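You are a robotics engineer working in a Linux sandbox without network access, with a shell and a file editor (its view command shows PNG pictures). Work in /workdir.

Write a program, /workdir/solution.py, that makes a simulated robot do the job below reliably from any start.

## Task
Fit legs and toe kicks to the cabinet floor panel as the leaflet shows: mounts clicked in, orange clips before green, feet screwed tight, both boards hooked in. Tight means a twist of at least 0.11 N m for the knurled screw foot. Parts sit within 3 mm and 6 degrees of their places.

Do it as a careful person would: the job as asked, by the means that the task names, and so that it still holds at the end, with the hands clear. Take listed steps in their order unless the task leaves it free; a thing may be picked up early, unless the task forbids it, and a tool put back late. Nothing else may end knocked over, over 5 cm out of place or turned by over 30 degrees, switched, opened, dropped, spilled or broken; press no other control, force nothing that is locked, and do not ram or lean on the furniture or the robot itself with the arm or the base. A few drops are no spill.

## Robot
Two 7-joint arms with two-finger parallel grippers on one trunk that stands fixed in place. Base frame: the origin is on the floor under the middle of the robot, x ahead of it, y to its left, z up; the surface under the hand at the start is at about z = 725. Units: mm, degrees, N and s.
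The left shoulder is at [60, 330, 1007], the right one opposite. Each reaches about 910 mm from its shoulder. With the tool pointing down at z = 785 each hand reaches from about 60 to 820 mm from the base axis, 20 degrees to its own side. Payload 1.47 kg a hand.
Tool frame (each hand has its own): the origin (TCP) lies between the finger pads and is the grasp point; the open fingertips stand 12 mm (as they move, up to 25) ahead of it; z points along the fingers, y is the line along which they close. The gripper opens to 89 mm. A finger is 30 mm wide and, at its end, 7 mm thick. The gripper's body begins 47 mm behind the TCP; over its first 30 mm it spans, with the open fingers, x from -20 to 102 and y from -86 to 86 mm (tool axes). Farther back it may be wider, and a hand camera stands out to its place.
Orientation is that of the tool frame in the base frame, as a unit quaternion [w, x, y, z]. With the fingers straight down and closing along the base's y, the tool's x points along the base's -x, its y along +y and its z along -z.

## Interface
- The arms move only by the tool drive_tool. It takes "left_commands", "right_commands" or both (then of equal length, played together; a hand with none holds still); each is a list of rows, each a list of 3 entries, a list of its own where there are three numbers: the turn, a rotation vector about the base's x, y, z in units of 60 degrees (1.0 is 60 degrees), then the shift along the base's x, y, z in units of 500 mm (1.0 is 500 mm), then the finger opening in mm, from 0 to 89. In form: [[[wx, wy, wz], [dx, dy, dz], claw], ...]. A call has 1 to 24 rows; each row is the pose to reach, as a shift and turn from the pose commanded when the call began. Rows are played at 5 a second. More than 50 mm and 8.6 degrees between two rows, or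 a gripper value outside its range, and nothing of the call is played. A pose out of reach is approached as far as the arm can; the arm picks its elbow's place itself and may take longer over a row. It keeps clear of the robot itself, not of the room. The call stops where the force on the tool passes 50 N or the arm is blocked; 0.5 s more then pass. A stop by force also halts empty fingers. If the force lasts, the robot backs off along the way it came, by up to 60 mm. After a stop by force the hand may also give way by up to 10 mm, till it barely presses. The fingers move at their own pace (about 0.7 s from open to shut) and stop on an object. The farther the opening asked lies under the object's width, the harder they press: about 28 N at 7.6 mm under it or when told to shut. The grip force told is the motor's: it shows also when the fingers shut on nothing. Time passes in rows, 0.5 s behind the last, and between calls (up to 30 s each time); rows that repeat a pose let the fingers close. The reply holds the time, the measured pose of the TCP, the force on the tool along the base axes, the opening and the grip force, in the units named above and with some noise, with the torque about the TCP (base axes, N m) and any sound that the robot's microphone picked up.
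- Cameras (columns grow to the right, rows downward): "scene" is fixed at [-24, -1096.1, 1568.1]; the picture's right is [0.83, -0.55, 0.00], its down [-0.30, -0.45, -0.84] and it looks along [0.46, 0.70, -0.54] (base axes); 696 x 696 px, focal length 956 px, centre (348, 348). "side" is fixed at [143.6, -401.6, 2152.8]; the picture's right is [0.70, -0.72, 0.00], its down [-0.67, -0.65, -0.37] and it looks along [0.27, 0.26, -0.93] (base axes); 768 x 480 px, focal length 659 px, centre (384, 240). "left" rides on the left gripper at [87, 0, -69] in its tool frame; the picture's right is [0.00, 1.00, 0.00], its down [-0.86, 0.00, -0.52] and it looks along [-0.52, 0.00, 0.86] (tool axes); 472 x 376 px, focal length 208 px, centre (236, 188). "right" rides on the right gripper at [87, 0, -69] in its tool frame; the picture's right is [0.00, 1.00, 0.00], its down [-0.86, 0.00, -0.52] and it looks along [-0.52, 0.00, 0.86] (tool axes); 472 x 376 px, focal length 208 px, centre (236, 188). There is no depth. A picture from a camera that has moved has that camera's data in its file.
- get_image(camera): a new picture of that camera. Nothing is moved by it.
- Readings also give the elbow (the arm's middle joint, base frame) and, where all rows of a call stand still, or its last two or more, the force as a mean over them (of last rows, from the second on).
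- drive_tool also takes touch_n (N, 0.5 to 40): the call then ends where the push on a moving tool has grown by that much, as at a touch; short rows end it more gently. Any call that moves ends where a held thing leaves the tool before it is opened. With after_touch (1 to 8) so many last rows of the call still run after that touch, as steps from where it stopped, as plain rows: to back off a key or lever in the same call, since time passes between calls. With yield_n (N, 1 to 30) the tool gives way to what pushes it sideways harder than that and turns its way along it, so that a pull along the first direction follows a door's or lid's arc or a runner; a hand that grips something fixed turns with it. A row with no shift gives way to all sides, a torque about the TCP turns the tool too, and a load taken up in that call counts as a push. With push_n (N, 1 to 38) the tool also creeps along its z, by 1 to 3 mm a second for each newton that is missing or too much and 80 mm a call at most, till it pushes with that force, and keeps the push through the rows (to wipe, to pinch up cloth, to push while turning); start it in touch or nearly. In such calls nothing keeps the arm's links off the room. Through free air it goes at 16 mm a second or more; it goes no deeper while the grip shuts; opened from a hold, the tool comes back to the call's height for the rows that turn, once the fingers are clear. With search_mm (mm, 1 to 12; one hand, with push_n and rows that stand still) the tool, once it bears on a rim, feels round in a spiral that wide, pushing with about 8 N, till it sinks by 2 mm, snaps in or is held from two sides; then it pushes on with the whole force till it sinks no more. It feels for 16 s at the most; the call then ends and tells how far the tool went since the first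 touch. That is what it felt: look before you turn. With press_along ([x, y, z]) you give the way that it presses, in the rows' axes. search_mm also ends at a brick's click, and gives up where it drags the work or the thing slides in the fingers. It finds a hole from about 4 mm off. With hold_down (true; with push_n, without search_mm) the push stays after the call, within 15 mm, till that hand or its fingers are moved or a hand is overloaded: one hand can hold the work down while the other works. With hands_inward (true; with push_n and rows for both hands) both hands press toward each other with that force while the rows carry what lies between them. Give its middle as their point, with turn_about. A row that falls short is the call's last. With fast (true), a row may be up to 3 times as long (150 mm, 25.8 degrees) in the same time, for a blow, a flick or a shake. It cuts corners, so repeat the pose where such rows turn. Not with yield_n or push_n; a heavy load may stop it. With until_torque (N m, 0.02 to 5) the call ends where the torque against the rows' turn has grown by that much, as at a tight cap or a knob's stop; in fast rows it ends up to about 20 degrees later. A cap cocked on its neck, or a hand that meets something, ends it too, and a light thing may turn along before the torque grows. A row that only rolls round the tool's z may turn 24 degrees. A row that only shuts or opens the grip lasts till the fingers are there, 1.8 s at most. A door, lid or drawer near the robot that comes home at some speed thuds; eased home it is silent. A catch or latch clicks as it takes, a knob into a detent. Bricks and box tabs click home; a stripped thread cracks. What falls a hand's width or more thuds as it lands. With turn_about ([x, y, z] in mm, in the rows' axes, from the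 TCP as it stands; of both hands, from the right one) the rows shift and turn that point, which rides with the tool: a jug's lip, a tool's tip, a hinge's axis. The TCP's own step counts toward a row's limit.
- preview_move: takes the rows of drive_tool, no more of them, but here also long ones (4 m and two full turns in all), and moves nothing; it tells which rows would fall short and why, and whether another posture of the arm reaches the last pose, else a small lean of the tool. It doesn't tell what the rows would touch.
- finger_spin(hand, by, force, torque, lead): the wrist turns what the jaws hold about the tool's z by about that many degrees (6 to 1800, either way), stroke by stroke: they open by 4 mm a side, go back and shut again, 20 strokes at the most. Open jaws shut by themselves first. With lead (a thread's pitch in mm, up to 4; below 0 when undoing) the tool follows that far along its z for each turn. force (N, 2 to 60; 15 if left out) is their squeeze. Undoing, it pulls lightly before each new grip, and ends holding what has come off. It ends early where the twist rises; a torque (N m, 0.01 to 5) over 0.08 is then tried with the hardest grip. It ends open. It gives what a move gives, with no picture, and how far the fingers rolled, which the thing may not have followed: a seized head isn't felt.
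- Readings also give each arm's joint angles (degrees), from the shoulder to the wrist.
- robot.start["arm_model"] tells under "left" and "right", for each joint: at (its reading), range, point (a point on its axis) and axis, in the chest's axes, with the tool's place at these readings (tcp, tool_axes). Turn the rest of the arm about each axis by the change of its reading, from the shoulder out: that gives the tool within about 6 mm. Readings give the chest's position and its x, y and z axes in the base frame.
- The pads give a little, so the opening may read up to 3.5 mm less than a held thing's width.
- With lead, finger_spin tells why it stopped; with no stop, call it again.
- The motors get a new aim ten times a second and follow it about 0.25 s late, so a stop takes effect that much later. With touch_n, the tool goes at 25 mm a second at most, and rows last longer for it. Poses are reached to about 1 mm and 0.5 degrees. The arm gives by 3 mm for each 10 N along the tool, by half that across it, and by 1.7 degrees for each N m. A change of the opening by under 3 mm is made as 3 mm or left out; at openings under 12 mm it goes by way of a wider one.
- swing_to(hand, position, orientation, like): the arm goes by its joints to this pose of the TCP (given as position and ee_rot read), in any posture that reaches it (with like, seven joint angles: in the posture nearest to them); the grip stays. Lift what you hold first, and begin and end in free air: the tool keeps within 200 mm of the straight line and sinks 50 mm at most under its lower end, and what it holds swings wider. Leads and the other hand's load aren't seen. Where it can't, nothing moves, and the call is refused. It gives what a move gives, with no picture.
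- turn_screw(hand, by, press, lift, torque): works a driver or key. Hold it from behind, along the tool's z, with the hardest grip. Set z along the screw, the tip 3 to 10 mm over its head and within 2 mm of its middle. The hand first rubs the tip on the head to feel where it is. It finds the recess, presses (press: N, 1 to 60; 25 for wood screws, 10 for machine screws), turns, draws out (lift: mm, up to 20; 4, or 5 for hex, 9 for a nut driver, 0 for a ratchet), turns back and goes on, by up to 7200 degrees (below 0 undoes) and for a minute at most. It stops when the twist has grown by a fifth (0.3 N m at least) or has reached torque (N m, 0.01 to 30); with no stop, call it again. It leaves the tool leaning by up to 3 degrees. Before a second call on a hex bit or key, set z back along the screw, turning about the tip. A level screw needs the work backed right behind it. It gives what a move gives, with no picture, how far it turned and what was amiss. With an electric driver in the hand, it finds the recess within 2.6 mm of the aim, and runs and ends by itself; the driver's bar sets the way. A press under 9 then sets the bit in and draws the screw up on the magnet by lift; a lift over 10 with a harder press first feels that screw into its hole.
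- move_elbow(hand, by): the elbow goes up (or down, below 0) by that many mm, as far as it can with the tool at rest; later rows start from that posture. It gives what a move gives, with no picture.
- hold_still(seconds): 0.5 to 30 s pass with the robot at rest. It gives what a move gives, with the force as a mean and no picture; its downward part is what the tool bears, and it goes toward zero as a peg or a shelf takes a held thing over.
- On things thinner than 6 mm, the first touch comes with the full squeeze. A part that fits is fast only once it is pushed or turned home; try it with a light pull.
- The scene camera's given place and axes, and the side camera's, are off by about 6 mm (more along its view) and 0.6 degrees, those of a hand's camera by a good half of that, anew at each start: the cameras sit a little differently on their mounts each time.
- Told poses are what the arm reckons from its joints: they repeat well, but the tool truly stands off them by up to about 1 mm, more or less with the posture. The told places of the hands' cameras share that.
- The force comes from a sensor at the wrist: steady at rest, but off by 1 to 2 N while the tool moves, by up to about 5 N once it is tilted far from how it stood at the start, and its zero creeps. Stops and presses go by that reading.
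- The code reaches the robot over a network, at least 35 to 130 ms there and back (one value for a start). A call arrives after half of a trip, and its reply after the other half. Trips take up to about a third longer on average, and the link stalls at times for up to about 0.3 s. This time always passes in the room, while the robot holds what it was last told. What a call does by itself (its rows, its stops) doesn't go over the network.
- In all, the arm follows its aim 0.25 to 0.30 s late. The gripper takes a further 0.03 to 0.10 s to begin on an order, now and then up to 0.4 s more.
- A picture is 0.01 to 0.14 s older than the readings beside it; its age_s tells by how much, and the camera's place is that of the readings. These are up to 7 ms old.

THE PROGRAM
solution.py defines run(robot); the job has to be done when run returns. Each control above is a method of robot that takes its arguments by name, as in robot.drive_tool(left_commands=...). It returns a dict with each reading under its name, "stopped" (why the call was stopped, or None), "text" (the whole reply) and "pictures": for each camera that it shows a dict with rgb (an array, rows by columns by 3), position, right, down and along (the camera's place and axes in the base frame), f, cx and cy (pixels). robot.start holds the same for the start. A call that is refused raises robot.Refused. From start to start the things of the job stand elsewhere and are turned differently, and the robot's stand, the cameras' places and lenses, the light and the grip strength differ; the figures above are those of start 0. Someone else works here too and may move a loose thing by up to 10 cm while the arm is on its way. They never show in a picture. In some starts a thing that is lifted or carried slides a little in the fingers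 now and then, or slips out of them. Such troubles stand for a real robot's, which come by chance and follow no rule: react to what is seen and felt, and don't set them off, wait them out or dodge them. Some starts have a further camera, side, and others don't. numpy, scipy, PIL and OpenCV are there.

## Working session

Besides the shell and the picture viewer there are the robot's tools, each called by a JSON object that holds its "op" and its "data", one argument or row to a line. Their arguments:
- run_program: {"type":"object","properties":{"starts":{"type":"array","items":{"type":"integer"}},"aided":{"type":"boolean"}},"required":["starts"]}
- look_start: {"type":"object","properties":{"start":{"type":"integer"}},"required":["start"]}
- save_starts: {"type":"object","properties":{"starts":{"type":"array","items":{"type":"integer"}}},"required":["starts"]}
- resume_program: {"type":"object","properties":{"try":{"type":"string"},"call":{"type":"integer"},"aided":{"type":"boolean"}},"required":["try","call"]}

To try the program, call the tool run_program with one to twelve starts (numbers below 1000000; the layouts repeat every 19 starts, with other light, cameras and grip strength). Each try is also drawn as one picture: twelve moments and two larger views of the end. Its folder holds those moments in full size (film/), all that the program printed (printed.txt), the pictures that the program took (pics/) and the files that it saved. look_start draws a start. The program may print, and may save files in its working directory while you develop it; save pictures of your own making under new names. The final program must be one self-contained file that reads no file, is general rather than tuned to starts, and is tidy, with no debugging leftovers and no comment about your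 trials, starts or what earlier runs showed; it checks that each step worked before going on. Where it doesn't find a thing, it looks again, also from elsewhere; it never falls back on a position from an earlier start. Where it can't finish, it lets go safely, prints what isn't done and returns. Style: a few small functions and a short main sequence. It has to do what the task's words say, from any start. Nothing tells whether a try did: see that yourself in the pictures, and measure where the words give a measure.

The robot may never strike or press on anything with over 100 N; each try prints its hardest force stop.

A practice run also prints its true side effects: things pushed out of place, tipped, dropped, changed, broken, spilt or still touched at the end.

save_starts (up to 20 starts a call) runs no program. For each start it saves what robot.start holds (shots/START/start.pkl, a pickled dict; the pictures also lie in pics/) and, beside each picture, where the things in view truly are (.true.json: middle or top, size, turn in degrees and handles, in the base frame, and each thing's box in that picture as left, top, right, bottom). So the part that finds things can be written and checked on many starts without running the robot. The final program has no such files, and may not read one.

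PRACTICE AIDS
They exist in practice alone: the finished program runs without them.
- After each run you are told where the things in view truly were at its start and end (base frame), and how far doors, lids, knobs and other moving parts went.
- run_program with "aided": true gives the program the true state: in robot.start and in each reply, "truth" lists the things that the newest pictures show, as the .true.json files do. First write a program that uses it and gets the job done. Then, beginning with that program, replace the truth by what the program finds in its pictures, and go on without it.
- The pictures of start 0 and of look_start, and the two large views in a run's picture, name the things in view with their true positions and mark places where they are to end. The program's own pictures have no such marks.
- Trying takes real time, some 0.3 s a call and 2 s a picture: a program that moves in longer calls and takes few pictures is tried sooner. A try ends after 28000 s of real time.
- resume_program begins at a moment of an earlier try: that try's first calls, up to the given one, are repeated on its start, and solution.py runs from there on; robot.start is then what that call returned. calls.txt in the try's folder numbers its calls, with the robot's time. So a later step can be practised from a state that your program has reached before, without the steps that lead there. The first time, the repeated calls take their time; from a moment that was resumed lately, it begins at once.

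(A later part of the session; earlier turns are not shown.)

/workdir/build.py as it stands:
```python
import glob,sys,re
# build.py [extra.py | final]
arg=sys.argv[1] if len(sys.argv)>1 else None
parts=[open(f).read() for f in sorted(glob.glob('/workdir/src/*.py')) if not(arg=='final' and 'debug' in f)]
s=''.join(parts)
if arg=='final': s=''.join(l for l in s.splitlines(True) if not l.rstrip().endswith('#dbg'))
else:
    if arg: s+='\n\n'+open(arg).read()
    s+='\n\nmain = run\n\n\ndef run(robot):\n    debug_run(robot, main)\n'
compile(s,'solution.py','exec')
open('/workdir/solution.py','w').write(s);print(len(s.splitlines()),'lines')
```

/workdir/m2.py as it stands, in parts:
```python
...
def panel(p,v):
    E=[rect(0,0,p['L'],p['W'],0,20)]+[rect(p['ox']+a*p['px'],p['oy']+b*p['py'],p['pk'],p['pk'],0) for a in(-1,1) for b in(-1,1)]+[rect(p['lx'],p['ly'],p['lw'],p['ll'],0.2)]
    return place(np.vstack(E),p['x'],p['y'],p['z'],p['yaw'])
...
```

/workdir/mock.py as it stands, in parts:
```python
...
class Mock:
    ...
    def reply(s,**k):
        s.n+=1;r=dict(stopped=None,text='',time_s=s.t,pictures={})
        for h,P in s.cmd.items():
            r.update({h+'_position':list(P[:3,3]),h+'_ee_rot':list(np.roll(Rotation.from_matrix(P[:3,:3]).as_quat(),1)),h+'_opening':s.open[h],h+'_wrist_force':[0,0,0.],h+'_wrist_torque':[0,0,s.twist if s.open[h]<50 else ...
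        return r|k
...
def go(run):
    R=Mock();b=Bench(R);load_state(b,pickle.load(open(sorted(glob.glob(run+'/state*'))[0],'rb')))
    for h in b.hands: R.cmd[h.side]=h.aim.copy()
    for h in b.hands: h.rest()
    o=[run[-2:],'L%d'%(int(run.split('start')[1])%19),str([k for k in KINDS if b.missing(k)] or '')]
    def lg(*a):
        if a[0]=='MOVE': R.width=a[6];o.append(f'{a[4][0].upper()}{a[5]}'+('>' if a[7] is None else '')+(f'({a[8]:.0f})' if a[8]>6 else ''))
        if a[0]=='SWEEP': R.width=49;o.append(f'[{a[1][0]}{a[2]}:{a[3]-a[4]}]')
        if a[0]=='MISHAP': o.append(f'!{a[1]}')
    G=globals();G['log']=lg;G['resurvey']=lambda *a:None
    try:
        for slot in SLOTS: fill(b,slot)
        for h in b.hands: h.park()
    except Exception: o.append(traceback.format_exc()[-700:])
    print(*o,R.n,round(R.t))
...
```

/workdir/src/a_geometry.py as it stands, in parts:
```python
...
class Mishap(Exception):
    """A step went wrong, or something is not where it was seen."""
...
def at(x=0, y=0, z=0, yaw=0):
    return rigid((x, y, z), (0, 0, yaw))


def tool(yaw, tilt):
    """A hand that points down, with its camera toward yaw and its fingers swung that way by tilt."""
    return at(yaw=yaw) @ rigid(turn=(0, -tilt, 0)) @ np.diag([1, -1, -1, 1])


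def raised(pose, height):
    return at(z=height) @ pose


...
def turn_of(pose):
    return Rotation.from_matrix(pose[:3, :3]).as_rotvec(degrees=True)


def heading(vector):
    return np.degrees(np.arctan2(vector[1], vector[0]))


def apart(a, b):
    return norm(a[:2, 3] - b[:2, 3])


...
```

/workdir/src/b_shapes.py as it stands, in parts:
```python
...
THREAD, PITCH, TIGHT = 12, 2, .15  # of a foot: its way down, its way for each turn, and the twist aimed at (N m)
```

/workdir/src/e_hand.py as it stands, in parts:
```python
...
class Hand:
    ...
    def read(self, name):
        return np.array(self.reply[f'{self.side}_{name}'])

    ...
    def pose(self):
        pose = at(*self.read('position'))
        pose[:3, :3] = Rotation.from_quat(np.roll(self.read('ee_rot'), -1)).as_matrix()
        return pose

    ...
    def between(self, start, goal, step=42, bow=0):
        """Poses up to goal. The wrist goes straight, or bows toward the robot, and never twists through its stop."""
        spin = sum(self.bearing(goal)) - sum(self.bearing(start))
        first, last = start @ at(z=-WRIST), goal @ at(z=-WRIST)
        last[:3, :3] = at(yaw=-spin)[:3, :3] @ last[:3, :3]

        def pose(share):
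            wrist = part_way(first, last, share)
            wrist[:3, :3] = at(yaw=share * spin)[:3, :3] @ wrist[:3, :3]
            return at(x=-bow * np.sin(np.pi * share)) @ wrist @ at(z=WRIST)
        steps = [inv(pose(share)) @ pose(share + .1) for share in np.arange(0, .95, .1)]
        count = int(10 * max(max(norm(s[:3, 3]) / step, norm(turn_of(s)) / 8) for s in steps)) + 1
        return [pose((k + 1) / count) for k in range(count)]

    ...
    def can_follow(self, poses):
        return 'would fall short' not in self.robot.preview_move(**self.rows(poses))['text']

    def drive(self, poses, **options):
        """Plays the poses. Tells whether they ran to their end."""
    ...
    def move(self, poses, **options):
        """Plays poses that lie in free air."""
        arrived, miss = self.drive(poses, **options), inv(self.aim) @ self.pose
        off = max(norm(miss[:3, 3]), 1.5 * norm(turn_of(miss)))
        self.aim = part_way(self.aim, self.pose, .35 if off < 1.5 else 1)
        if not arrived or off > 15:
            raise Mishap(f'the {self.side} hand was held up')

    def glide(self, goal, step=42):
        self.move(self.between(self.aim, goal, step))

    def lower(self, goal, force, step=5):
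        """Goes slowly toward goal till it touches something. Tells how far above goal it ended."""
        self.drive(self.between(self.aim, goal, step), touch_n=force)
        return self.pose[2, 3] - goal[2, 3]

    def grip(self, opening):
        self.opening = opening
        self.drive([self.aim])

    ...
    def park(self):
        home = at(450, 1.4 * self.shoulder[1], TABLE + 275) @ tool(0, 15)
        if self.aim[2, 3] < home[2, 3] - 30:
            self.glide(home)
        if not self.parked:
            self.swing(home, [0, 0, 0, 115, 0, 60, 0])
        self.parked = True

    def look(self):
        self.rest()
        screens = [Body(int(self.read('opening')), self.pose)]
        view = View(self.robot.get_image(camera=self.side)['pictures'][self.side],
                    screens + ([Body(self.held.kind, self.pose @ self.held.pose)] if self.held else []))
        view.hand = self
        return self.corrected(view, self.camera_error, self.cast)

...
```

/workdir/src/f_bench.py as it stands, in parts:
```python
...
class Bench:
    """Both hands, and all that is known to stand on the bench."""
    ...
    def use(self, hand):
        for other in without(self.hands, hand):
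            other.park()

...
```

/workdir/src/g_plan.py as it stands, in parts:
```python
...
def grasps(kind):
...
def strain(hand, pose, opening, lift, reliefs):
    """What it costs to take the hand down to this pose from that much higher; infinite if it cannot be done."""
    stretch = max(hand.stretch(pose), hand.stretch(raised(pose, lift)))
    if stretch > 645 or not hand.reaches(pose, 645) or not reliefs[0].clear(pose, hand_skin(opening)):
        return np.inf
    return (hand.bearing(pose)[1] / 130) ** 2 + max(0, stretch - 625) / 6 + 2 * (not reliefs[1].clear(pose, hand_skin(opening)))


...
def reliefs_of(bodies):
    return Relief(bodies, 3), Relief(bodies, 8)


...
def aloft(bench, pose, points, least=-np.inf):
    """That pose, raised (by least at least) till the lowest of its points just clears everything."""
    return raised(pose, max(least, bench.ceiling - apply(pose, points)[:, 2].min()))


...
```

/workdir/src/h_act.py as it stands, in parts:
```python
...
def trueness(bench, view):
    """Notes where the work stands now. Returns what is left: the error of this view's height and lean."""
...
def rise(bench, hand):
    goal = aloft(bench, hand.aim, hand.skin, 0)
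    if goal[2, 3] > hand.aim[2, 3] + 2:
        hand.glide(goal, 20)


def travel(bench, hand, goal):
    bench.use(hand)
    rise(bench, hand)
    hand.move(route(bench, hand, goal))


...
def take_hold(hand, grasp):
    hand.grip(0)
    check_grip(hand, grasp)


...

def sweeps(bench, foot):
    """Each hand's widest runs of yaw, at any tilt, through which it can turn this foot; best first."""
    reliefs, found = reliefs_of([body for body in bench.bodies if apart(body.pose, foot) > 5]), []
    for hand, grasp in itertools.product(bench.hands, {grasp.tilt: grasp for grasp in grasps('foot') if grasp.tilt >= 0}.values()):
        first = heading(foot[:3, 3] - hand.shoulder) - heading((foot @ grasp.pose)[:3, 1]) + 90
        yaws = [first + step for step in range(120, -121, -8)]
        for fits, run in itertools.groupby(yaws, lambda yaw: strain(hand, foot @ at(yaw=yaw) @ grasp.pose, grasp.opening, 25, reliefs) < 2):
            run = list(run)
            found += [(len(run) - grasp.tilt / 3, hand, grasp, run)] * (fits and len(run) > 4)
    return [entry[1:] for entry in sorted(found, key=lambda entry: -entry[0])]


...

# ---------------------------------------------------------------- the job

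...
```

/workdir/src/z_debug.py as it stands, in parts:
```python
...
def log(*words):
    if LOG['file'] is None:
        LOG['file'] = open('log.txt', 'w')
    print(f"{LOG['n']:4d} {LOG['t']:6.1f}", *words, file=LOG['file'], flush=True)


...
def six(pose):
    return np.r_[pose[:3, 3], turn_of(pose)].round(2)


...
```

```bash
cd /workdir && sed -i "s/G=globals();G\['log'\]=lg/import dev;G=dev.__dict__;G['evidence']=evidence;G['log']=lg/" mock.py && time (python3 mock.py runs/017_start7[2-6] & python3 mock.py runs/017_start6[5-9] runs/017_start7[01]; wait)
```

```text
72 L15  L0 R20 L10 L0>(14) R0 R0 R10 L10 L20 R0 R-10 R20 R-10(6) ~~~~~~~^^^^^^^^^^^^^^^^^^^^^^^^^^
  File "/workdir/src/e_hand.py", line 79, in move
    arrived, miss = self.drive(poses, **options), inv(self.aim) @ self.pose
                    ~~~~~~~~~~^^^^^^^^^^^^^^^^^^
  File "/workdir/src/e_hand.py", line 70, in drive
    self.reply = self.robot.drive_tool(**self.rows(poses[first:first + 24]), **options)
                 ~~~~~~~~~~~~~~~~~~~~~^^^^^^^^^^^^^^^^^^^^^^^^^^^^^^^^^^^^^^^^^^^^^^^^^
  File "/workdir/mock.py", line 29, in drive_tool
    assert norm(d-d0)<=50*f and norm(w-w0)<=8.6*f and 0<=o<=89,(norm(d-d0),norm(w-w0),o)
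           ^^^^^^^^^^^^^^^^^^^^^^^^^^^^^^^^^^^^^^^^^^^^^^^^^^^
AssertionError: (18.018136098955882, 8.602228620107331, 74.0)
 329 459
73 L16  R0 R0 L0 R0 R0 L30(7) L0 L10 R0 L20 R20(6) R10(6) R0 Traceback (most recent call last):
  File "/workdir/mock.py", line 50, in go
    for slot in SLOTS: fill(b,slot)
                       ~~~~^^^^^^^^
  File "/workdir/src/h_act.py", line 265, in fill
    tighten(bench, slot)
    ~~~~~~~^^^^^^^^^^^^^
  File "/workdir/src/h_act.py", line 189, in tighten
    for hand, grasp, yaws in sweeps(bench, foot):
                             ~~~~~~^^^^^^^^^^^^^
  File "/workdir/src/h_act.py", line 176, in sweeps
    found += [(len(run) - grasp.tilt / 3, hand, grasp, run)] * (fits and len(run) > 4)
             ~~~~~~~~~~~~~~~~~~~~~~~~~~~~~~~~~~~~~~~~~~~~~~~~^~~~~~~~~~~~~~~~~~~~~~~~~
TypeError: can't multiply sequence by non-int of type 'numpy.bool'
 362 507
74 L17  L0 R0 L0 L10 L0 R10 L10 L10 R0 R0 R20 R20 L0 Traceback (most recent call last):
  File "/workdir/mock.py", line 50, in go
    for slot in SLOTS: fill(b,slot)
                       ~~~~^^^^^^^^
  File "/workdir/src/h_act.py", line 265, in fill
    tighten(bench, slot)
    ~~~~~~~^^^^^^^^^^^^^
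  File "/workdir/src/h_act.py", line 189, in tighten
    for hand, grasp, yaws in sweeps(bench, foot):
                             ~~~~~~^^^^^^^^^^^^^
  File "/workdir/src/h_act.py", line 176, in sweeps
    found += [(len(run) - grasp.tilt / 3, hand, grasp, run)] * (fits and len(run) > 4)
             ~~~~~~~~~~~~~~~~~~~~~~~~~~~~~~~~~~~~~~~~~~~~~~~~^~~~~~~~~~~~~~~~~~~~~~~~~
TypeError: can't multiply sequence by non-int of type 'numpy.bool'
 360 499
75 L18  R0 R0 L0 L10 R0 L30(7) L0 L10 R10 R20 R0 R40>(7) R0 R0 Traceback (most recent call last):
  File "/workdir/mock.py", line 50, in go
    for slot in SLOTS: fill(b,slot)
                       ~~~~^^^^^^^^
  File "/workdir/src/h_act.py", line 265, in fill
    tighten(bench, slot)
    ~~~~~~~^^^^^^^^^^^^^
  File "/workdir/src/h_act.py", line 189, in tighten
    for hand, grasp, yaws in sweeps(bench, foot):
                             ~~~~~~^^^^^^^^^^^^^
  File "/workdir/src/h_act.py", line 176, in sweeps
    found += [(len(run) - grasp.tilt / 3, hand, grasp, run)] * (fits and len(run) > 4)
             ~~~~~~~~~~~~~~~~~~~~~~~~~~~~~~~~~~~~~~~~~~~~~~~~^~~~~~~~~~~~~~~~~~~~~~~~~
TypeError: can't multiply sequence by non-int of type 'numpy.bool'
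 379 531
76 L0  L0 R0 L0 L20 L0 L20 L10 L0 R0 R10(7) R0 R20>(15) R0 R10 Traceback (most recent call last):
  File "/workdir/mock.py", line 50, in go
    for slot in SLOTS: fill(b,slot)
                       ~~~~^^^^^^^^
  File "/workdir/src/h_act.py", line 265, in fill
    tighten(bench, slot)
    ~~~~~~~^^^^^^^^^^^^^
  File "/workdir/src/h_act.py", line 189, in tighten
    for hand, grasp, yaws in sweeps(bench, foot):
                             ~~~~~~^^^^^^^^^^^^^
  File "/workdir/src/h_act.py", line 176, in sweeps
    found += [(len(run) - grasp.tilt / 3, hand, grasp, run)] * (fits and len(run) > 4)
             ~~~~~~~~~~~~~~~~~~~~~~~~~~~~~~~~~~~~~~~~~~~~~~~~^~~~~~~~~~~~~~~~~~~~~~~~~
TypeError: can't multiply sequence by non-int of type 'numpy.bool'
 378 522
65 L8  L0 R10 L0 L10 L10 R20 L10 L10 R0 R0 R0 R10 L0 Traceback (most recent call last):
  File "/workdir/mock.py", line 50, in go
    for slot in SLOTS: fill(b,slot)
                       ~~~~^^^^^^^^
  File "/workdir/src/h_act.py", line 265, in fill
    tighten(bench, slot)
    ~~~~~~~^^^^^^^^^^^^^
  File "/workdir/src/h_act.py", line 189, in tighten
    for hand, grasp, yaws in sweeps(bench, foot):
                             ~~~~~~^^^^^^^^^^^^^
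  File "/workdir/src/h_act.py", line 176, in sweeps
    found += [(len(run) - grasp.tilt / 3, hand, grasp, run)] * (fits and len(run) > 4)
             ~~~~~~~~~~~~~~~~~~~~~~~~~~~~~~~~~~~~~~~~~~~~~~~~^~~~~~~~~~~~~~~~~~~~~~~~~
TypeError: can't multiply sequence by non-int of type 'numpy.bool'
 360 495
66 L9  R10 R0 L0 R40>(7) R0 R10 R30 L0 L20 R0 R20 R20 R20 R10 Traceback (most recent call last):
  File "/workdir/mock.py", line 50, in go
    for slot in SLOTS: fill(b,slot)
                       ~~~~^^^^^^^^
  File "/workdir/src/h_act.py", line 265, in fill
    tighten(bench, slot)
    ~~~~~~~^^^^^^^^^^^^^
  File "/workdir/src/h_act.py", line 189, in tighten
    for hand, grasp, yaws in sweeps(bench, foot):
                             ~~~~~~^^^^^^^^^^^^^
  File "/workdir/src/h_act.py", line 176, in sweeps
    found += [(len(run) - grasp.tilt / 3, hand, grasp, run)] * (fits and len(run) > 4)
             ~~~~~~~~~~~~~~~~~~~~~~~~~~~~~~~~~~~~~~~~~~~~~~~~^~~~~~~~~~~~~~~~~~~~~~~~~
TypeError: can't multiply sequence by non-int of type 'numpy.bool'
 377 521
67 L10  R0 R10 L0 R20 R0 R20 L0 L20 R0 R0 R20 R50>(9) R0 R0 Traceback (most recent call last):
  File "/workdir/mock.py", line 50, in go
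    for slot in SLOTS: fill(b,slot)
                       ~~~~^^^^^^^^
  File "/workdir/src/h_act.py", line 265, in fill
    tighten(bench, slot)
    ~~~~~~~^^^^^^^^^^^^^
  File "/workdir/src/h_act.py", line 189, in tighten
    for hand, grasp, yaws in sweeps(bench, foot):
                             ~~~~~~^^^^^^^^^^^^^
  File "/workdir/src/h_act.py", line 176, in sweeps
    found += [(len(run) - grasp.tilt / 3, hand, grasp, run)] * (fits and len(run) > 4)
             ~~~~~~~~~~~~~~~~~~~~~~~~~~~~~~~~~~~~~~~~~~~~~~~~^~~~~~~~~~~~~~~~~~~~~~~~~
TypeError: can't multiply sequence by non-int of type 'numpy.bool'
 378 530
68 L11  L0 R0 L0 L0 L0 L20 L20 L30(7) R20 R10> R50>(17) R0 R20 R0 R10 Traceback (most recent call last):
  File "/workdir/mock.py", line 50, in go
    for slot in SLOTS: fill(b,slot)
                       ~~~~^^^^^^^^
  File "/workdir/src/h_act.py", line 265, in fill
    tighten(bench, slot)
    ~~~~~~~^^^^^^^^^^^^^
  File "/workdir/src/h_act.py", line 189, in tighten
    for hand, grasp, yaws in sweeps(bench, foot):
                             ~~~~~~^^^^^^^^^^^^^
  File "/workdir/src/h_act.py", line 176, in sweeps
    found += [(len(run) - grasp.tilt / 3, hand, grasp, run)] * (fits and len(run) > 4)
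             ~~~~~~~~~~~~~~~~~~~~~~~~~~~~~~~~~~~~~~~~~~~~~~~~^~~~~~~~~~~~~~~~~~~~~~~~~
TypeError: can't multiply sequence by non-int of type 'numpy.bool'
 399 555
69 L12  L0 L20 L0 L30(9) L0 L20 L20 L20>(8) L0 R-10 R40>(11) L0 R0 R10 L10 Traceback (most recent call last):
  File "/workdir/mock.py", line 50, in go
    for slot in SLOTS: fill(b,slot)
                       ~~~~^^^^^^^^
  File "/workdir/src/h_act.py", line 265, in fill
    tighten(bench, slot)
    ~~~~~~~^^^^^^^^^^^^^
  File "/workdir/src/h_act.py", line 189, in tighten
    for hand, grasp, yaws in sweeps(bench, foot):
                             ~~~~~~^^^^^^^^^^^^^
  File "/workdir/src/h_act.py", line 176, in sweeps
    found += [(len(run) - grasp.tilt / 3, hand, grasp, run)] * (fits and len(run) > 4)
             ~~~~~~~~~~~~~~~~~~~~~~~~~~~~~~~~~~~~~~~~~~~~~~~~^~~~~~~~~~~~~~~~~~~~~~~~~
TypeError: can't multiply sequence by non-int of type 'numpy.bool'
 400 562
70 L13  L0 R0 L0 L10 L10 L30 L0 L60> L0 R0 R-10 R20 R0 L10 Traceback (most recent call last):
  File "/workdir/mock.py", line 50, in go
    for slot in SLOTS: fill(b,slot)
                       ~~~~^^^^^^^^
  File "/workdir/src/h_act.py", line 265, in fill
    tighten(bench, slot)
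    ~~~~~~~^^^^^^^^^^^^^
  File "/workdir/src/h_act.py", line 189, in tighten
    for hand, grasp, yaws in sweeps(bench, foot):
                             ~~~~~~^^^^^^^^^^^^^
  File "/workdir/src/h_act.py", line 176, in sweeps
    found += [(len(run) - grasp.tilt / 3, hand, grasp, run)] * (fits and len(run) > 4)
             ~~~~~~~~~~~~~~~~~~~~~~~~~~~~~~~~~~~~~~~~~~~~~~~~^~~~~~~~~~~~~~~~~~~~~~~~~
TypeError: can't multiply sequence by non-int of type 'numpy.bool'
 378 519
71 L14  R0 R0 L0 L10 R0 R30 L0 L20 R-10(6) R20>(9) R0 R0 R20 R0 Traceback (most recent call last):
  File "/workdir/mock.py", line 50, in go
    for slot in SLOTS: fill(b,slot)
                       ~~~~^^^^^^^^
  File "/workdir/src/h_act.py", line 265, in fill
    tighten(bench, slot)
    ~~~~~~~^^^^^^^^^^^^^
  File "/workdir/src/h_act.py", line 189, in tighten
    for hand, grasp, yaws in sweeps(bench, foot):
                             ~~~~~~^^^^^^^^^^^^^
  File "/workdir/src/h_act.py", line 176, in sweeps
    found += [(len(run) - grasp.tilt / 3, hand, grasp, run)] * (fits and len(run) > 4)
             ~~~~~~~~~~~~~~~~~~~~~~~~~~~~~~~~~~~~~~~~~~~~~~~~^~~~~~~~~~~~~~~~~~~~~~~~~
TypeError: can't multiply sequence by non-int of type 'numpy.bool'
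 378 535
real	3m50.838s
user	7m21.103s
sys	0m0.635s
```

```bash
cd /workdir && python3 - <<'E'
p='src/h_act.py';s=open(p).read()
def swap(a,b,new):
    global s
    s=s[:s.index(a)]+new+s[s.index(b):]
swap("def sweeps(","# ---------------------------------------------------------------- the job",'''def strokes(bench, slot):
    """The runs of poses (in the foot's frame) through which a hand can turn this foot clockwise, best first."""
    foot, found = bench.panel.pose @ bench.filled[slot], []
    reliefs = reliefs_of([body for body in bench.bodies if apart(body.pose, foot) > 5])
    for hand, grasp in itertools.product(bench.hands, {grasp.tilt: grasp for grasp in grasps('foot') if grasp.tilt >= 0}.values()):
        facing = heading(foot[:3, 3] - hand.shoulder) - heading((foot @ grasp.pose)[:3, 1]) + 90
        poses = [at(z=PITCH * (yaw - 120) / 360, yaw=facing + yaw) @ grasp.pose for yaw in range(120, -121, -8)]
        for fits, run in itertools.groupby(poses, lambda pose: strain(hand, foot @ pose, grasp.opening, 25, reliefs) < 2):
            run = list(run)
            if fits and len(run) > 4:
                found.append((hand, grasp, run))
    return sorted(found, key=lambda entry: entry[1].tilt / 3 - len(entry[2]))


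def turn_foot(hand, grasp, foot, poses):
    """One stroke. Returns the index of the pose that it got to, and the twist (N m) that the fingers then let go of."""
    def twist():
        return (hand.read('wrist_torque') + np.cross(hand.pose[:3, 3] - foot[:3, 3], hand.read('wrist_force')) / 1000)[2]
    take_hold(hand, grasp)
    hand.drive([foot @ pose for pose in poses[1:]], until_torque=.1)
    reached, held = np.argmin([norm(turn_of(inv(foot @ pose) @ hand.pose)) for pose in poses]), twist()
    hand.grip(grasp.opening)
    return reached, held - twist()


def tighten(bench, slot):
    foot = bench.panel.pose @ bench.filled[slot]
    for hand, grasp, poses in strokes(bench, slot):
        bench.use(hand)
        if hand.can_follow([*hand.between(hand.aim, foot @ poses[0])[::4], *(foot @ pose for pose in poses[::3])]):
            break
    else:
        raise Mishap('no hand can turn the foot')
    log('SWEEP', hand.side, grasp.tilt, 8 * len(poses) - 8, 0)  #dbg
    hand.opening = grasp.opening
    travel(bench, hand, foot @ poses[0])
    error = trueness(bench, hand.look())
    foot = error @ bench.panel.pose @ bench.filled[slot]
    hand.glide(aloft(bench, foot @ poses[0], hand.skin))
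    if hand.lower(foot @ poses[0], 5) > 2.5:
        raise Mishap('something lies in the way to the foot')
    for _ in range(80):
        reached, twist = turn_foot(hand, grasp, foot, poses)
        foot, bench.filled[slot] = (raised(pose, poses[reached][2, 3] - poses[0][2, 3]) for pose in (foot, bench.filled[slot]))
        log('STROKE', reached * 8, round(bench.filled[slot][2, 3], 1), round(twist, 3))  #dbg
        if twist > TIGHT:
            bench.filled[slot] = raised(slot.seat, -THREAD)
            return rise(bench, hand)
        if bench.filled[slot][2, 3] < slot.seat[2, 3] - THREAD - 5:
            break
        hand.move([foot @ pose for pose in poses[:max(reached, 1):2][::-1]], fast=True)
    raise Mishap('the foot does not get tight')


''')
open(p,'w').write(s)
p='src/e_hand.py';s=open(p).read()
s=s.replace("norm(turn_of(s)) / 8) for s","norm(turn_of(s)) / 7.5) for s");open(p,'w').write(s)
E
sed -i 's/traceback.format_exc()\[-700:\]/traceback.format_exc()[-300:]/; s/{a\[3\]-a\[4\]}/{a[3]}/' mock.py
cat > x2.py <<'E'
def run(robot):
    bench=Bench(robot);h=bench.hands[0];bench.hands[1].park();h.park()
    P=at(560,200,950)
    h.glide(P@tool(110,0))
    h.drive([P@tool(y,0) for y in range(102,-121,-8)],until_torque=.1);print(six(inv(h.aim)@h.pose),h.reply['stopped'])
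    h.move([P@tool(y,0) for y in range(-106,120,16)],fast=True);print(six(inv(h.aim)@h.pose),h.reply['stopped'])
    h.glide(P@tool(70,30))
    h.drive([P@tool(y,30) for y in range(62,-91,-8)],until_torque=.1);print(six(inv(h.aim)@h.pose),h.reply['stopped'])
    h.move([P@tool(y,30) for y in range(-74,70,16)],fast=True);print(six(inv(h.aim)@h.pose),h.reply['stopped'])
E
python3 build.py x2.py; (python3 mock.py runs/017_start72 runs/017_start73 & python3 mock.py runs/017_start69 runs/015_start40 runs/014_start40 2>&1 | tail -3; wait)
```

```text
1258 lines
    R=Mock();b=Bench(R);load_state(b,pickle.load(open(sorted(glob.glob(run+'/state*'))[0],'rb')))
                                                      ~~~~~~~~~~~~~~~~~~~~~~~~~~~~~~~~^^^
IndexError: list index out of range
72 L15  L0 R20 L10 L0>(14) R0 R0 R10 L10 L20 R0 R-10 R20 R-10(6) R0 [l0:72] R0 [r0:72] R0 [l0:72] R0 [r0:72] L-10 R10> R0 1068 1533
73 L16  R0 R0 L0 R0 R0 L30(7) L0 L10 R0 L20 R20(6) R10(6) R0 [l0:72] R0 [r0:72] R0 [l0:72] R0 [r0:72] L-10 R-10 1018 1468
```

{"op": "run_program", "data": {
  "starts": [0]
}}

```text
start 0: the program ran to its end; ended at 30 s after 9 calls; force stops 0; side effects: none; picture: runs/018_start0/film.png
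truly, at the start (base frame, mm): square cabinet leg middle [727.0, 229.0, 772.0], turned 150.0 degrees; square cabinet leg middle [503.0, 386.0, 772.0], turned -172.0 degrees; square cabinet leg middle [711.0, 158.0, 772.0], turned 152.0 degrees; square cabinet leg middle [565.0, 416.0, 772.0], turned 135.0 degrees; orange kick clip middle [440.0, -322.0, 732.0], turned -39.0 degrees; orange kick clip middle [762.0, -151.0, 732.0], turned 0.0 degrees; green kick clip middle [662.0, -525.0, 732.0], turned -114.0 degrees; green kick clip middle [825.0, -358.0, 732.0], turned -117.0 degrees; long toe kick middle [582.0, 324.0, 779.0], turned 179.0 degrees; short toe kick middle [639.0, -416.0, 779.0], turned -1.0 degrees; black leg mount middle [468.0, 143.0, 740.0], turned -180.0 degrees; knurled screw foot middle [434.0, -451.0, 743.0], turned -24.0 degrees; black leg mount middle [443.0, 253.0, 740.0], turned 177.0 degrees; knurled screw foot middle [560.0, -500.0, 743.0], turned 175.0 degrees; black leg mount middle [539.0, 151.0, 740.0], turned -90.0 degrees; knurled screw foot middle [665.0, -268.0, 743.0], turned -106.0 degrees
truly, at the end (base frame, mm): square cabinet leg middle [727.0, 229.0, 772.0], turned 150.0 degrees; square cabinet leg middle [503.0, 386.0, 772.0], turned -172.0 degrees; square cabinet leg middle [711.0, 158.0, 772.0], turned 152.0 degrees; square cabinet leg middle [565.0, 416.0, 772.0], turned 135.0 degrees; orange kick clip middle [440.0, -322.0, 732.0], turned -39.0 degrees; orange kick clip middle [762.0, -151.0, 732.0], turned 0.0 degrees; green kick clip middle [662.0, -525.0, 732.0], turned -114.0 degrees; green kick clip middle [825.0, -358.0, 732.0], turned -117.0 degrees; long toe kick middle [582.0, 324.0, 779.0], turned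 179.0 degrees; short toe kick middle [639.0, -416.0, 779.0], turned -1.0 degrees; black leg mount middle [468.0, 143.0, 740.0], turned -180.0 degrees; knurled screw foot middle [434.0, -451.0, 743.0], turned -24.0 degrees; black leg mount middle [443.0, 253.0, 740.0], turned 177.0 degrees; knurled screw foot middle [560.0, -500.0, 743.0], turned 175.0 degrees; black leg mount middle [539.0, 151.0, 740.0], turned -90.0 degrees; knurled screw foot middle [665.0, -268.0, 743.0], turned -106.0 degrees
[ 0.17  0.14 -0.2   0.03  0.16  0.24] None
[ 0.16 -0.43 -0.   -0.04 -0.06  0.  ] None
[-0. -0.  0. -0.  0.  0.] stopped in row 20 (left hand): the torque grew by the amount asked; the commanded pose is now the measured one
[ 0.46 -0.29 -0.41 -0.    0.07 -0.3 ] None
```

```bash
cd /workdir && sed -i 's/heading((foot @ grasp.pose)\[:3, 1\]) + 90/heading((foot @ grasp.pose)[:3, 1]) - 90/' src/h_act.py && python3 build.py && (python3 mock.py runs/017_start69 runs/017_start66 & python3 mock.py runs/017_start70 runs/014_start40 2>&1 | tail -3; wait)
```

```text
1247 lines
70 L13  L0 R0 L0 L10 L10 L30 L0 L60> L0 R0 R-10 R20 R0 L10 [l0:224] R10 [r0:224] R0 [l0:240] R0 [l0:240] L0 R0 741 1232
40 L2  L20 R10 L0 L20 L20 L30>(6) R10 L40>(9) L0 L50>(10) R10 R0 R20 R20 R30(7) L20 [l30:112] R10 [r20:128] R0 [l0:240] R0 [r0:240] L0 R0 833 1325
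69 L12  L0 L20 L0 L30(9) L0 L20 L20 L20>(8) L0 R-10 R40>(11) L0 R0 R10 L10 [l0:240] R0 [r0:240] R0 [l0:240] R0 [l0:240] L0 R0 759 1276
66 L9  R10 R0 L0 R40>(7) R0 R10 R30 L0 L20 R0 R20 R20 R20 R10 [l20:128] R0 [r0:240] R0 [l0:240] R60>(8) R0 [r0:240] L0 R10 777 1280
```

```bash
cd /workdir; ls; wc -l src/*.py solution.py; cat src/a_geometry.py src/b_shapes.py
```

```text
build.py
cal0.pkl
cal1.pkl
cals.pkl
dev.py
e1.py
e2.py
e3.py
e4.py
e5.py
e6.py
e7.py
fitx.py
lay.py
lg.sh
m1.py
m2.py
m3.py
m4.py
m5.py
mk.sh
mock.py
mot.py
p1.py
p2.py
pics
res.py
runs
s1.py
shots
solution.py
src
start0
t1.py
t10.py
t2.py
t3.py
t4.py
t5.py
t6.py
t7.py
t8.py
t9.py
tools.py
v1.py
x1.py
x2.py
   130 src/a_geometry.py
   110 src/b_shapes.py
    91 src/c_view.py
   115 src/d_find.py
   125 src/e_hand.py
   125 src/f_bench.py
   180 src/g_plan.py
   287 src/h_act.py
    77 src/z_debug.py
  1247 solution.py
  2487 total
"""Fits mounts, legs, clips, feet and toe kicks to the cabinet floor panel. Units: mm, degrees, N."""
import itertools
from dataclasses import dataclass
from functools import cache

import cv2
import numpy as np
from numpy.linalg import inv, norm
from scipy.spatial.transform import Rotation

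TABLE = 725
WRIST = 247  # from the TCP back to the wrist's bend
OPEN = 88


class Mishap(Exception):
    """A step went wrong, or something is not where it was seen."""


# ---------------------------------------------------------------- poses (4 x 4 matrices)

def rigid(shift=(0, 0, 0), turn=(0, 0, 0)):
    pose = np.eye(4)
    pose[:3, :3], pose[:3, 3] = cv2.Rodrigues(np.radians(np.array(turn, float)))[0], shift
    return pose


def at(x=0, y=0, z=0, yaw=0):
    return rigid((x, y, z), (0, 0, yaw))


def tool(yaw, tilt):
    """A hand that points down, with its camera toward yaw and its fingers swung that way by tilt."""
    return at(yaw=yaw) @ rigid(turn=(0, -tilt, 0)) @ np.diag([1, -1, -1, 1])


def raised(pose, height):
    return at(z=height) @ pose


def apply(pose, points):
    return points @ pose[:3, :3].T + pose[:3, 3]


def turn_of(pose):
    return Rotation.from_matrix(pose[:3, :3]).as_rotvec(degrees=True)


def heading(vector):
    return np.degrees(np.arctan2(vector[1], vector[0]))


def apart(a, b):
    return norm(a[:2, 3] - b[:2, 3])


def part_way(start, goal, share):
    """The pose that lies that share of the way from start to goal."""
    step = inv(start) @ goal
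    return start @ rigid(share * step[:3, 3], share * turn_of(step))


# ---------------------------------------------------------------- shapes

def box(x, y, z):
    """A solid row: middle, half size, 0. Each argument is a width about zero or a (low, high) pair."""
    low, high = np.array([(-s / 2, s / 2) if np.isscalar(s) else sorted(s) for s in (x, y, z)]).T
    return [[*(low + high) / 2, *(high - low) / 2, 0]]


def drum(radius, z, x=0, y=0):
    """A solid row like that of box(), for an upright cylinder."""
    return [[x, y, np.mean(z), radius, radius, (z[1] - z[0]) / 2, 1]]


def ring(outer, inner, z):
    return [row for s in (-.5, .5) for row in
            box((s * inner, s * outer), outer, z) + box(inner, (s * inner, s * outer), z)]


class Shape:
    """Boxes and drums in one piece, with points (and tangents) along its edges. It looks the same every period degrees."""

    def __init__(self, solids, spacing=3., period=360):
        self.solids, self.period = np.array(solids, float), period
        self.middles, self.halves, self.round = self.solids[:, :3], self.solids[:, 3:6], self.solids[:, 6] > 0
        self.low, self.high = (self.middles - self.halves).min(0), (self.middles + self.halves).max(0)
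        self.edges = np.vstack([self.solid_edges(row, spacing) for row in self.solids])

    def solid_edges(self, row, spacing):
        middle, half, rows = row[:3], row[3:6], []
        if row[6]:
            a = np.linspace(0, 2 * np.pi, int(2 * np.pi * half[0] / spacing) + 4, endpoint=False)
            out, tangent = np.c_[np.cos(a), np.sin(a), 0 * a], np.c_[-np.sin(a), np.cos(a), 0 * a]
            rows = [np.c_[middle + out * half[0] + [0, 0, s * half[2]], tangent, out] for s in (-1, 1)]
        else:
            for axis, s, t in itertools.product(range(3), (-1, 1), (-1, 1)):
                tangent, u, v = np.roll(np.eye(3), -axis, 0)
                count = int(round(2 * half[axis] / spacing))
                steps = ((np.arange(count) + .5) / max(count, 1) * 2 - 1)[:, None]
                rows.append(np.c_[middle + (s * u + t * v + steps * tangent) * half, np.tile([*tangent, *u], (count, 1))])
        rows = np.vstack(rows)
        u, v = rows[:, 6:] * .1, np.cross(rows[:, 3:6], rows[:, 6:]) * .1
        filled = sum(self.contains(rows[:, :3] + s * u + t * v) for s in (-1, 1) for t in (-1, 1))
        return rows[filled == 1, :6]

    @cache
    def skin(self, spacing):
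        """Points all over the faces."""
        points = []
        for middle, half, is_drum in zip(self.middles, self.halves, self.round):
            grid = np.stack(np.meshgrid(*[np.linspace(-1, 1, int(2 * h / spacing) + 2) for h in half]), -1).reshape(-1, 3)
            grid = grid[np.abs(grid).max(1) == 1]
            if is_drum:
                grid[:, :2] /= np.maximum(norm(grid[:, :2], axis=1), 1)[:, None]
            points.append(middle + half * grid)
        return np.vstack(points)

    def contains(self, points):
        d = np.abs(points[:, None] - self.middles) / self.halves
        return ((d.max(2) < 1) & ~(self.round & (np.hypot(d[..., 0], d[..., 1]) > 1))).any(1)

    def hides(self, eye, points):
        """Which points lie behind this body for the eye; both in the body's frame."""
        start, ray = (eye - self.middles) / (self.halves - .2), (points - eye)[:, None] / (self.halves - .2) + 1e-9
        near, far = -start / ray - 1 / np.abs(ray), -start / ray + 1 / np.abs(ray)
        a, b = (ray[..., :2] ** 2).sum(2), (ray * start)[..., :2].sum(2)
        root = np.sqrt(np.maximum(b * b - a * ((start[:, :2] ** 2).sum(1) - 1), 0))
        near[:, self.round, 0], far[:, self.round, 0] = ((-b - root) / a)[:, self.round], ((root - b) / a)[:, self.round]
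        return (np.maximum(near.max(2), 0) < np.minimum(far.min(2), 1)).any(1)


def panel_solids():
    solids = box(260, 300, (0, 12))
    for y in ((-150, -115.3), (-64.7, 64.7), (115.3, 150)):
        solids += box(260, y, (12, 18))
    for x, y in itertools.product(((-130, -95.3), (-44.7, 44.7), (95.3, 130)), ((-115.3, -64.7), (64.7, 115.3))):
        solids += box(x, y, (12, 18))
    return solids + box((-96.7, -73), 89.6, (18, 18.2))


def board_solids(length, pins):
    return box(length, 12, (0, 100)) + [row for x in pins for row in
                                        box((x - 9, x + 9), (6, 22), (58, 72)) + drum(3, (27.5, 58), x, 16)]


def finger_reach(opening):
    """How far the fingertips stand ahead of the TCP."""
    return -29.9 + np.sqrt(55 ** 2 - (opening / 2 - 9) ** 2)


@cache
def gripper(opening):
    tip, gap = finger_reach(opening), opening / 2
    solids = box(44, 100, (-77, -47)) + box(80, 124, (-150, -70))
    for s in (-1, 1):
        for width, thickness, z in (30, 8, (tip - 18, tip)), (30, 14, (tip - 38, tip - 18)), \
                                   (32, 28, (tip - 52, tip - 36)), (36, 42, (-100, tip - 50)):
            solids += box(width, (s * gap, s * (gap + thickness)), z)
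    return Shape(solids, 1000)


@cache
def hand_skin(opening):
    """Points all over the gripper, its camera and the wrist."""
    rest = (box((78, 118), 36, (-100, -55)) + box((40, 100), 30, (-130, -90)) + box((-62, -35), 44, (-118, -72))
            + drum(52, (-290, -150)))
    return np.r_[gripper(opening).skin(10), Shape(rest, 1000).skin(14)]


CLIP = Shape(ring(40, 30.6, (0, 14)) + box((20, 32.35), 24.4, (0, 14)) + box((39.65, 44.6), 24.4, (0, 14))
             + box((32.35, 39.65), (5.2, 12.2), (0, 14)) + box((32.35, 39.65), (-12.2, -5.2), (0, 14)), 2.5)
KINDS = {  # shape and colour
    'long board': (Shape(board_solids(296, (-90, 90)), 5), 'white'),
    'short board': (Shape(board_solids(243, (-76.5, 63.5)), 5), 'white'),
    'leg': (Shape(box(30, 30, (0, 75)) + drum(8, (75, 95)), period=90), 'white'),
    'mount': (Shape(box(50, 50, (0, 6)) + box(40, 40, (6, 8)) + ring(40, 30.8, (8, 30)), period=90), 'black'),
    'foot': (Shape(drum(14.2, (0, 23.5)) + drum(23.5, (23.5, 37)), period=0), 'black'),
    'orange clip': (CLIP, 'orange'),
    'green clip': (CLIP, 'green'),
    'panel': (Shape(panel_solids(), 8), 'wood'),
    'stand': (Shape(box(80, (6.5, 27.5), (0, 20)) + box(80, (-27.5, -6.5), (0, 20)), 4, period=180), 'wood'),
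    'leaflet': (Shape(box((0, .5), 428, (0, 320)), 20), 'white'),
    'next bay': (Shape(box(600, (0, 150), (0, 75)), 1000), None),
}


@dataclass(eq=False)
class Body:
    """A thing and where it is. The kind of a gripper is its opening."""
    kind: object
    pose: np.ndarray

    @property
    def shape(self):
        return KINDS[self.kind][0] if self.kind in KINDS else gripper(self.kind)

    @property
    def middle(self):
        return apply(self.pose, (self.shape.low + self.shape.high) / 2)

    @property
    def edges(self):
        return np.c_[apply(self.pose, self.shape.edges[:, :3]), self.shape.edges[:, 3:] @ self.pose[:3, :3].T]

    def skin(self, spacing):
        return apply(self.pose, self.shape.skin(spacing))

    def hides(self, eye, points):
        rays, back = points - eye, inv(self.pose)
        near = norm(np.cross(rays, self.middle - eye), axis=1) < norm(rays, axis=1) * norm(self.shape.high - self.shape.low) / 2
        if near.any():
            near[near] = self.shape.hides(apply(back, eye), apply(back, points[near]))
        return near


def without(bodies, *some):
    return [body for body in bodies if body not in some]


# ---------------------------------------------------------------- the leaflet's steps

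@dataclass(eq=False)
class Slot:
    """Where a part goes on the panel, and the heights over that seat at which it meets the rims that take it."""
    kind: str
    seat: np.ndarray
    rims: tuple
    host: str


CORNERS = [(70, 90), (70, -90), (-70, 90), (-70, -90)]
SLOTS = [*(Slot('mount', at(x, y, 12), (6,), 'panel') for x, y in CORNERS),
         *(Slot('leg', at(x, y, 20), (22,), 'mount') for x, y in CORNERS),
         *(Slot('orange clip', at(-70, y, 42, 180), (53,), 'leg') for y in (90, -90)),
         Slot('green clip', at(70, -90, 42, -90), (53,), 'leg'), Slot('green clip', at(-70, -90, 56, -90), (39,), 'leg'),
         *(Slot('foot', at(x, y, 107), (8,), 'leg') for x, y in CORNERS),
         Slot('long board', at(-122, 0, 18, -90), (10.5,), 'orange clip'),
         Slot('short board', at(6.5, -142, 18), (24.5, 10.5), 'green clip')]
THREAD, PITCH, TIGHT = 12, 2, .15  # of a foot: its way down, its way for each turn, and the twist aimed at (N m)
```

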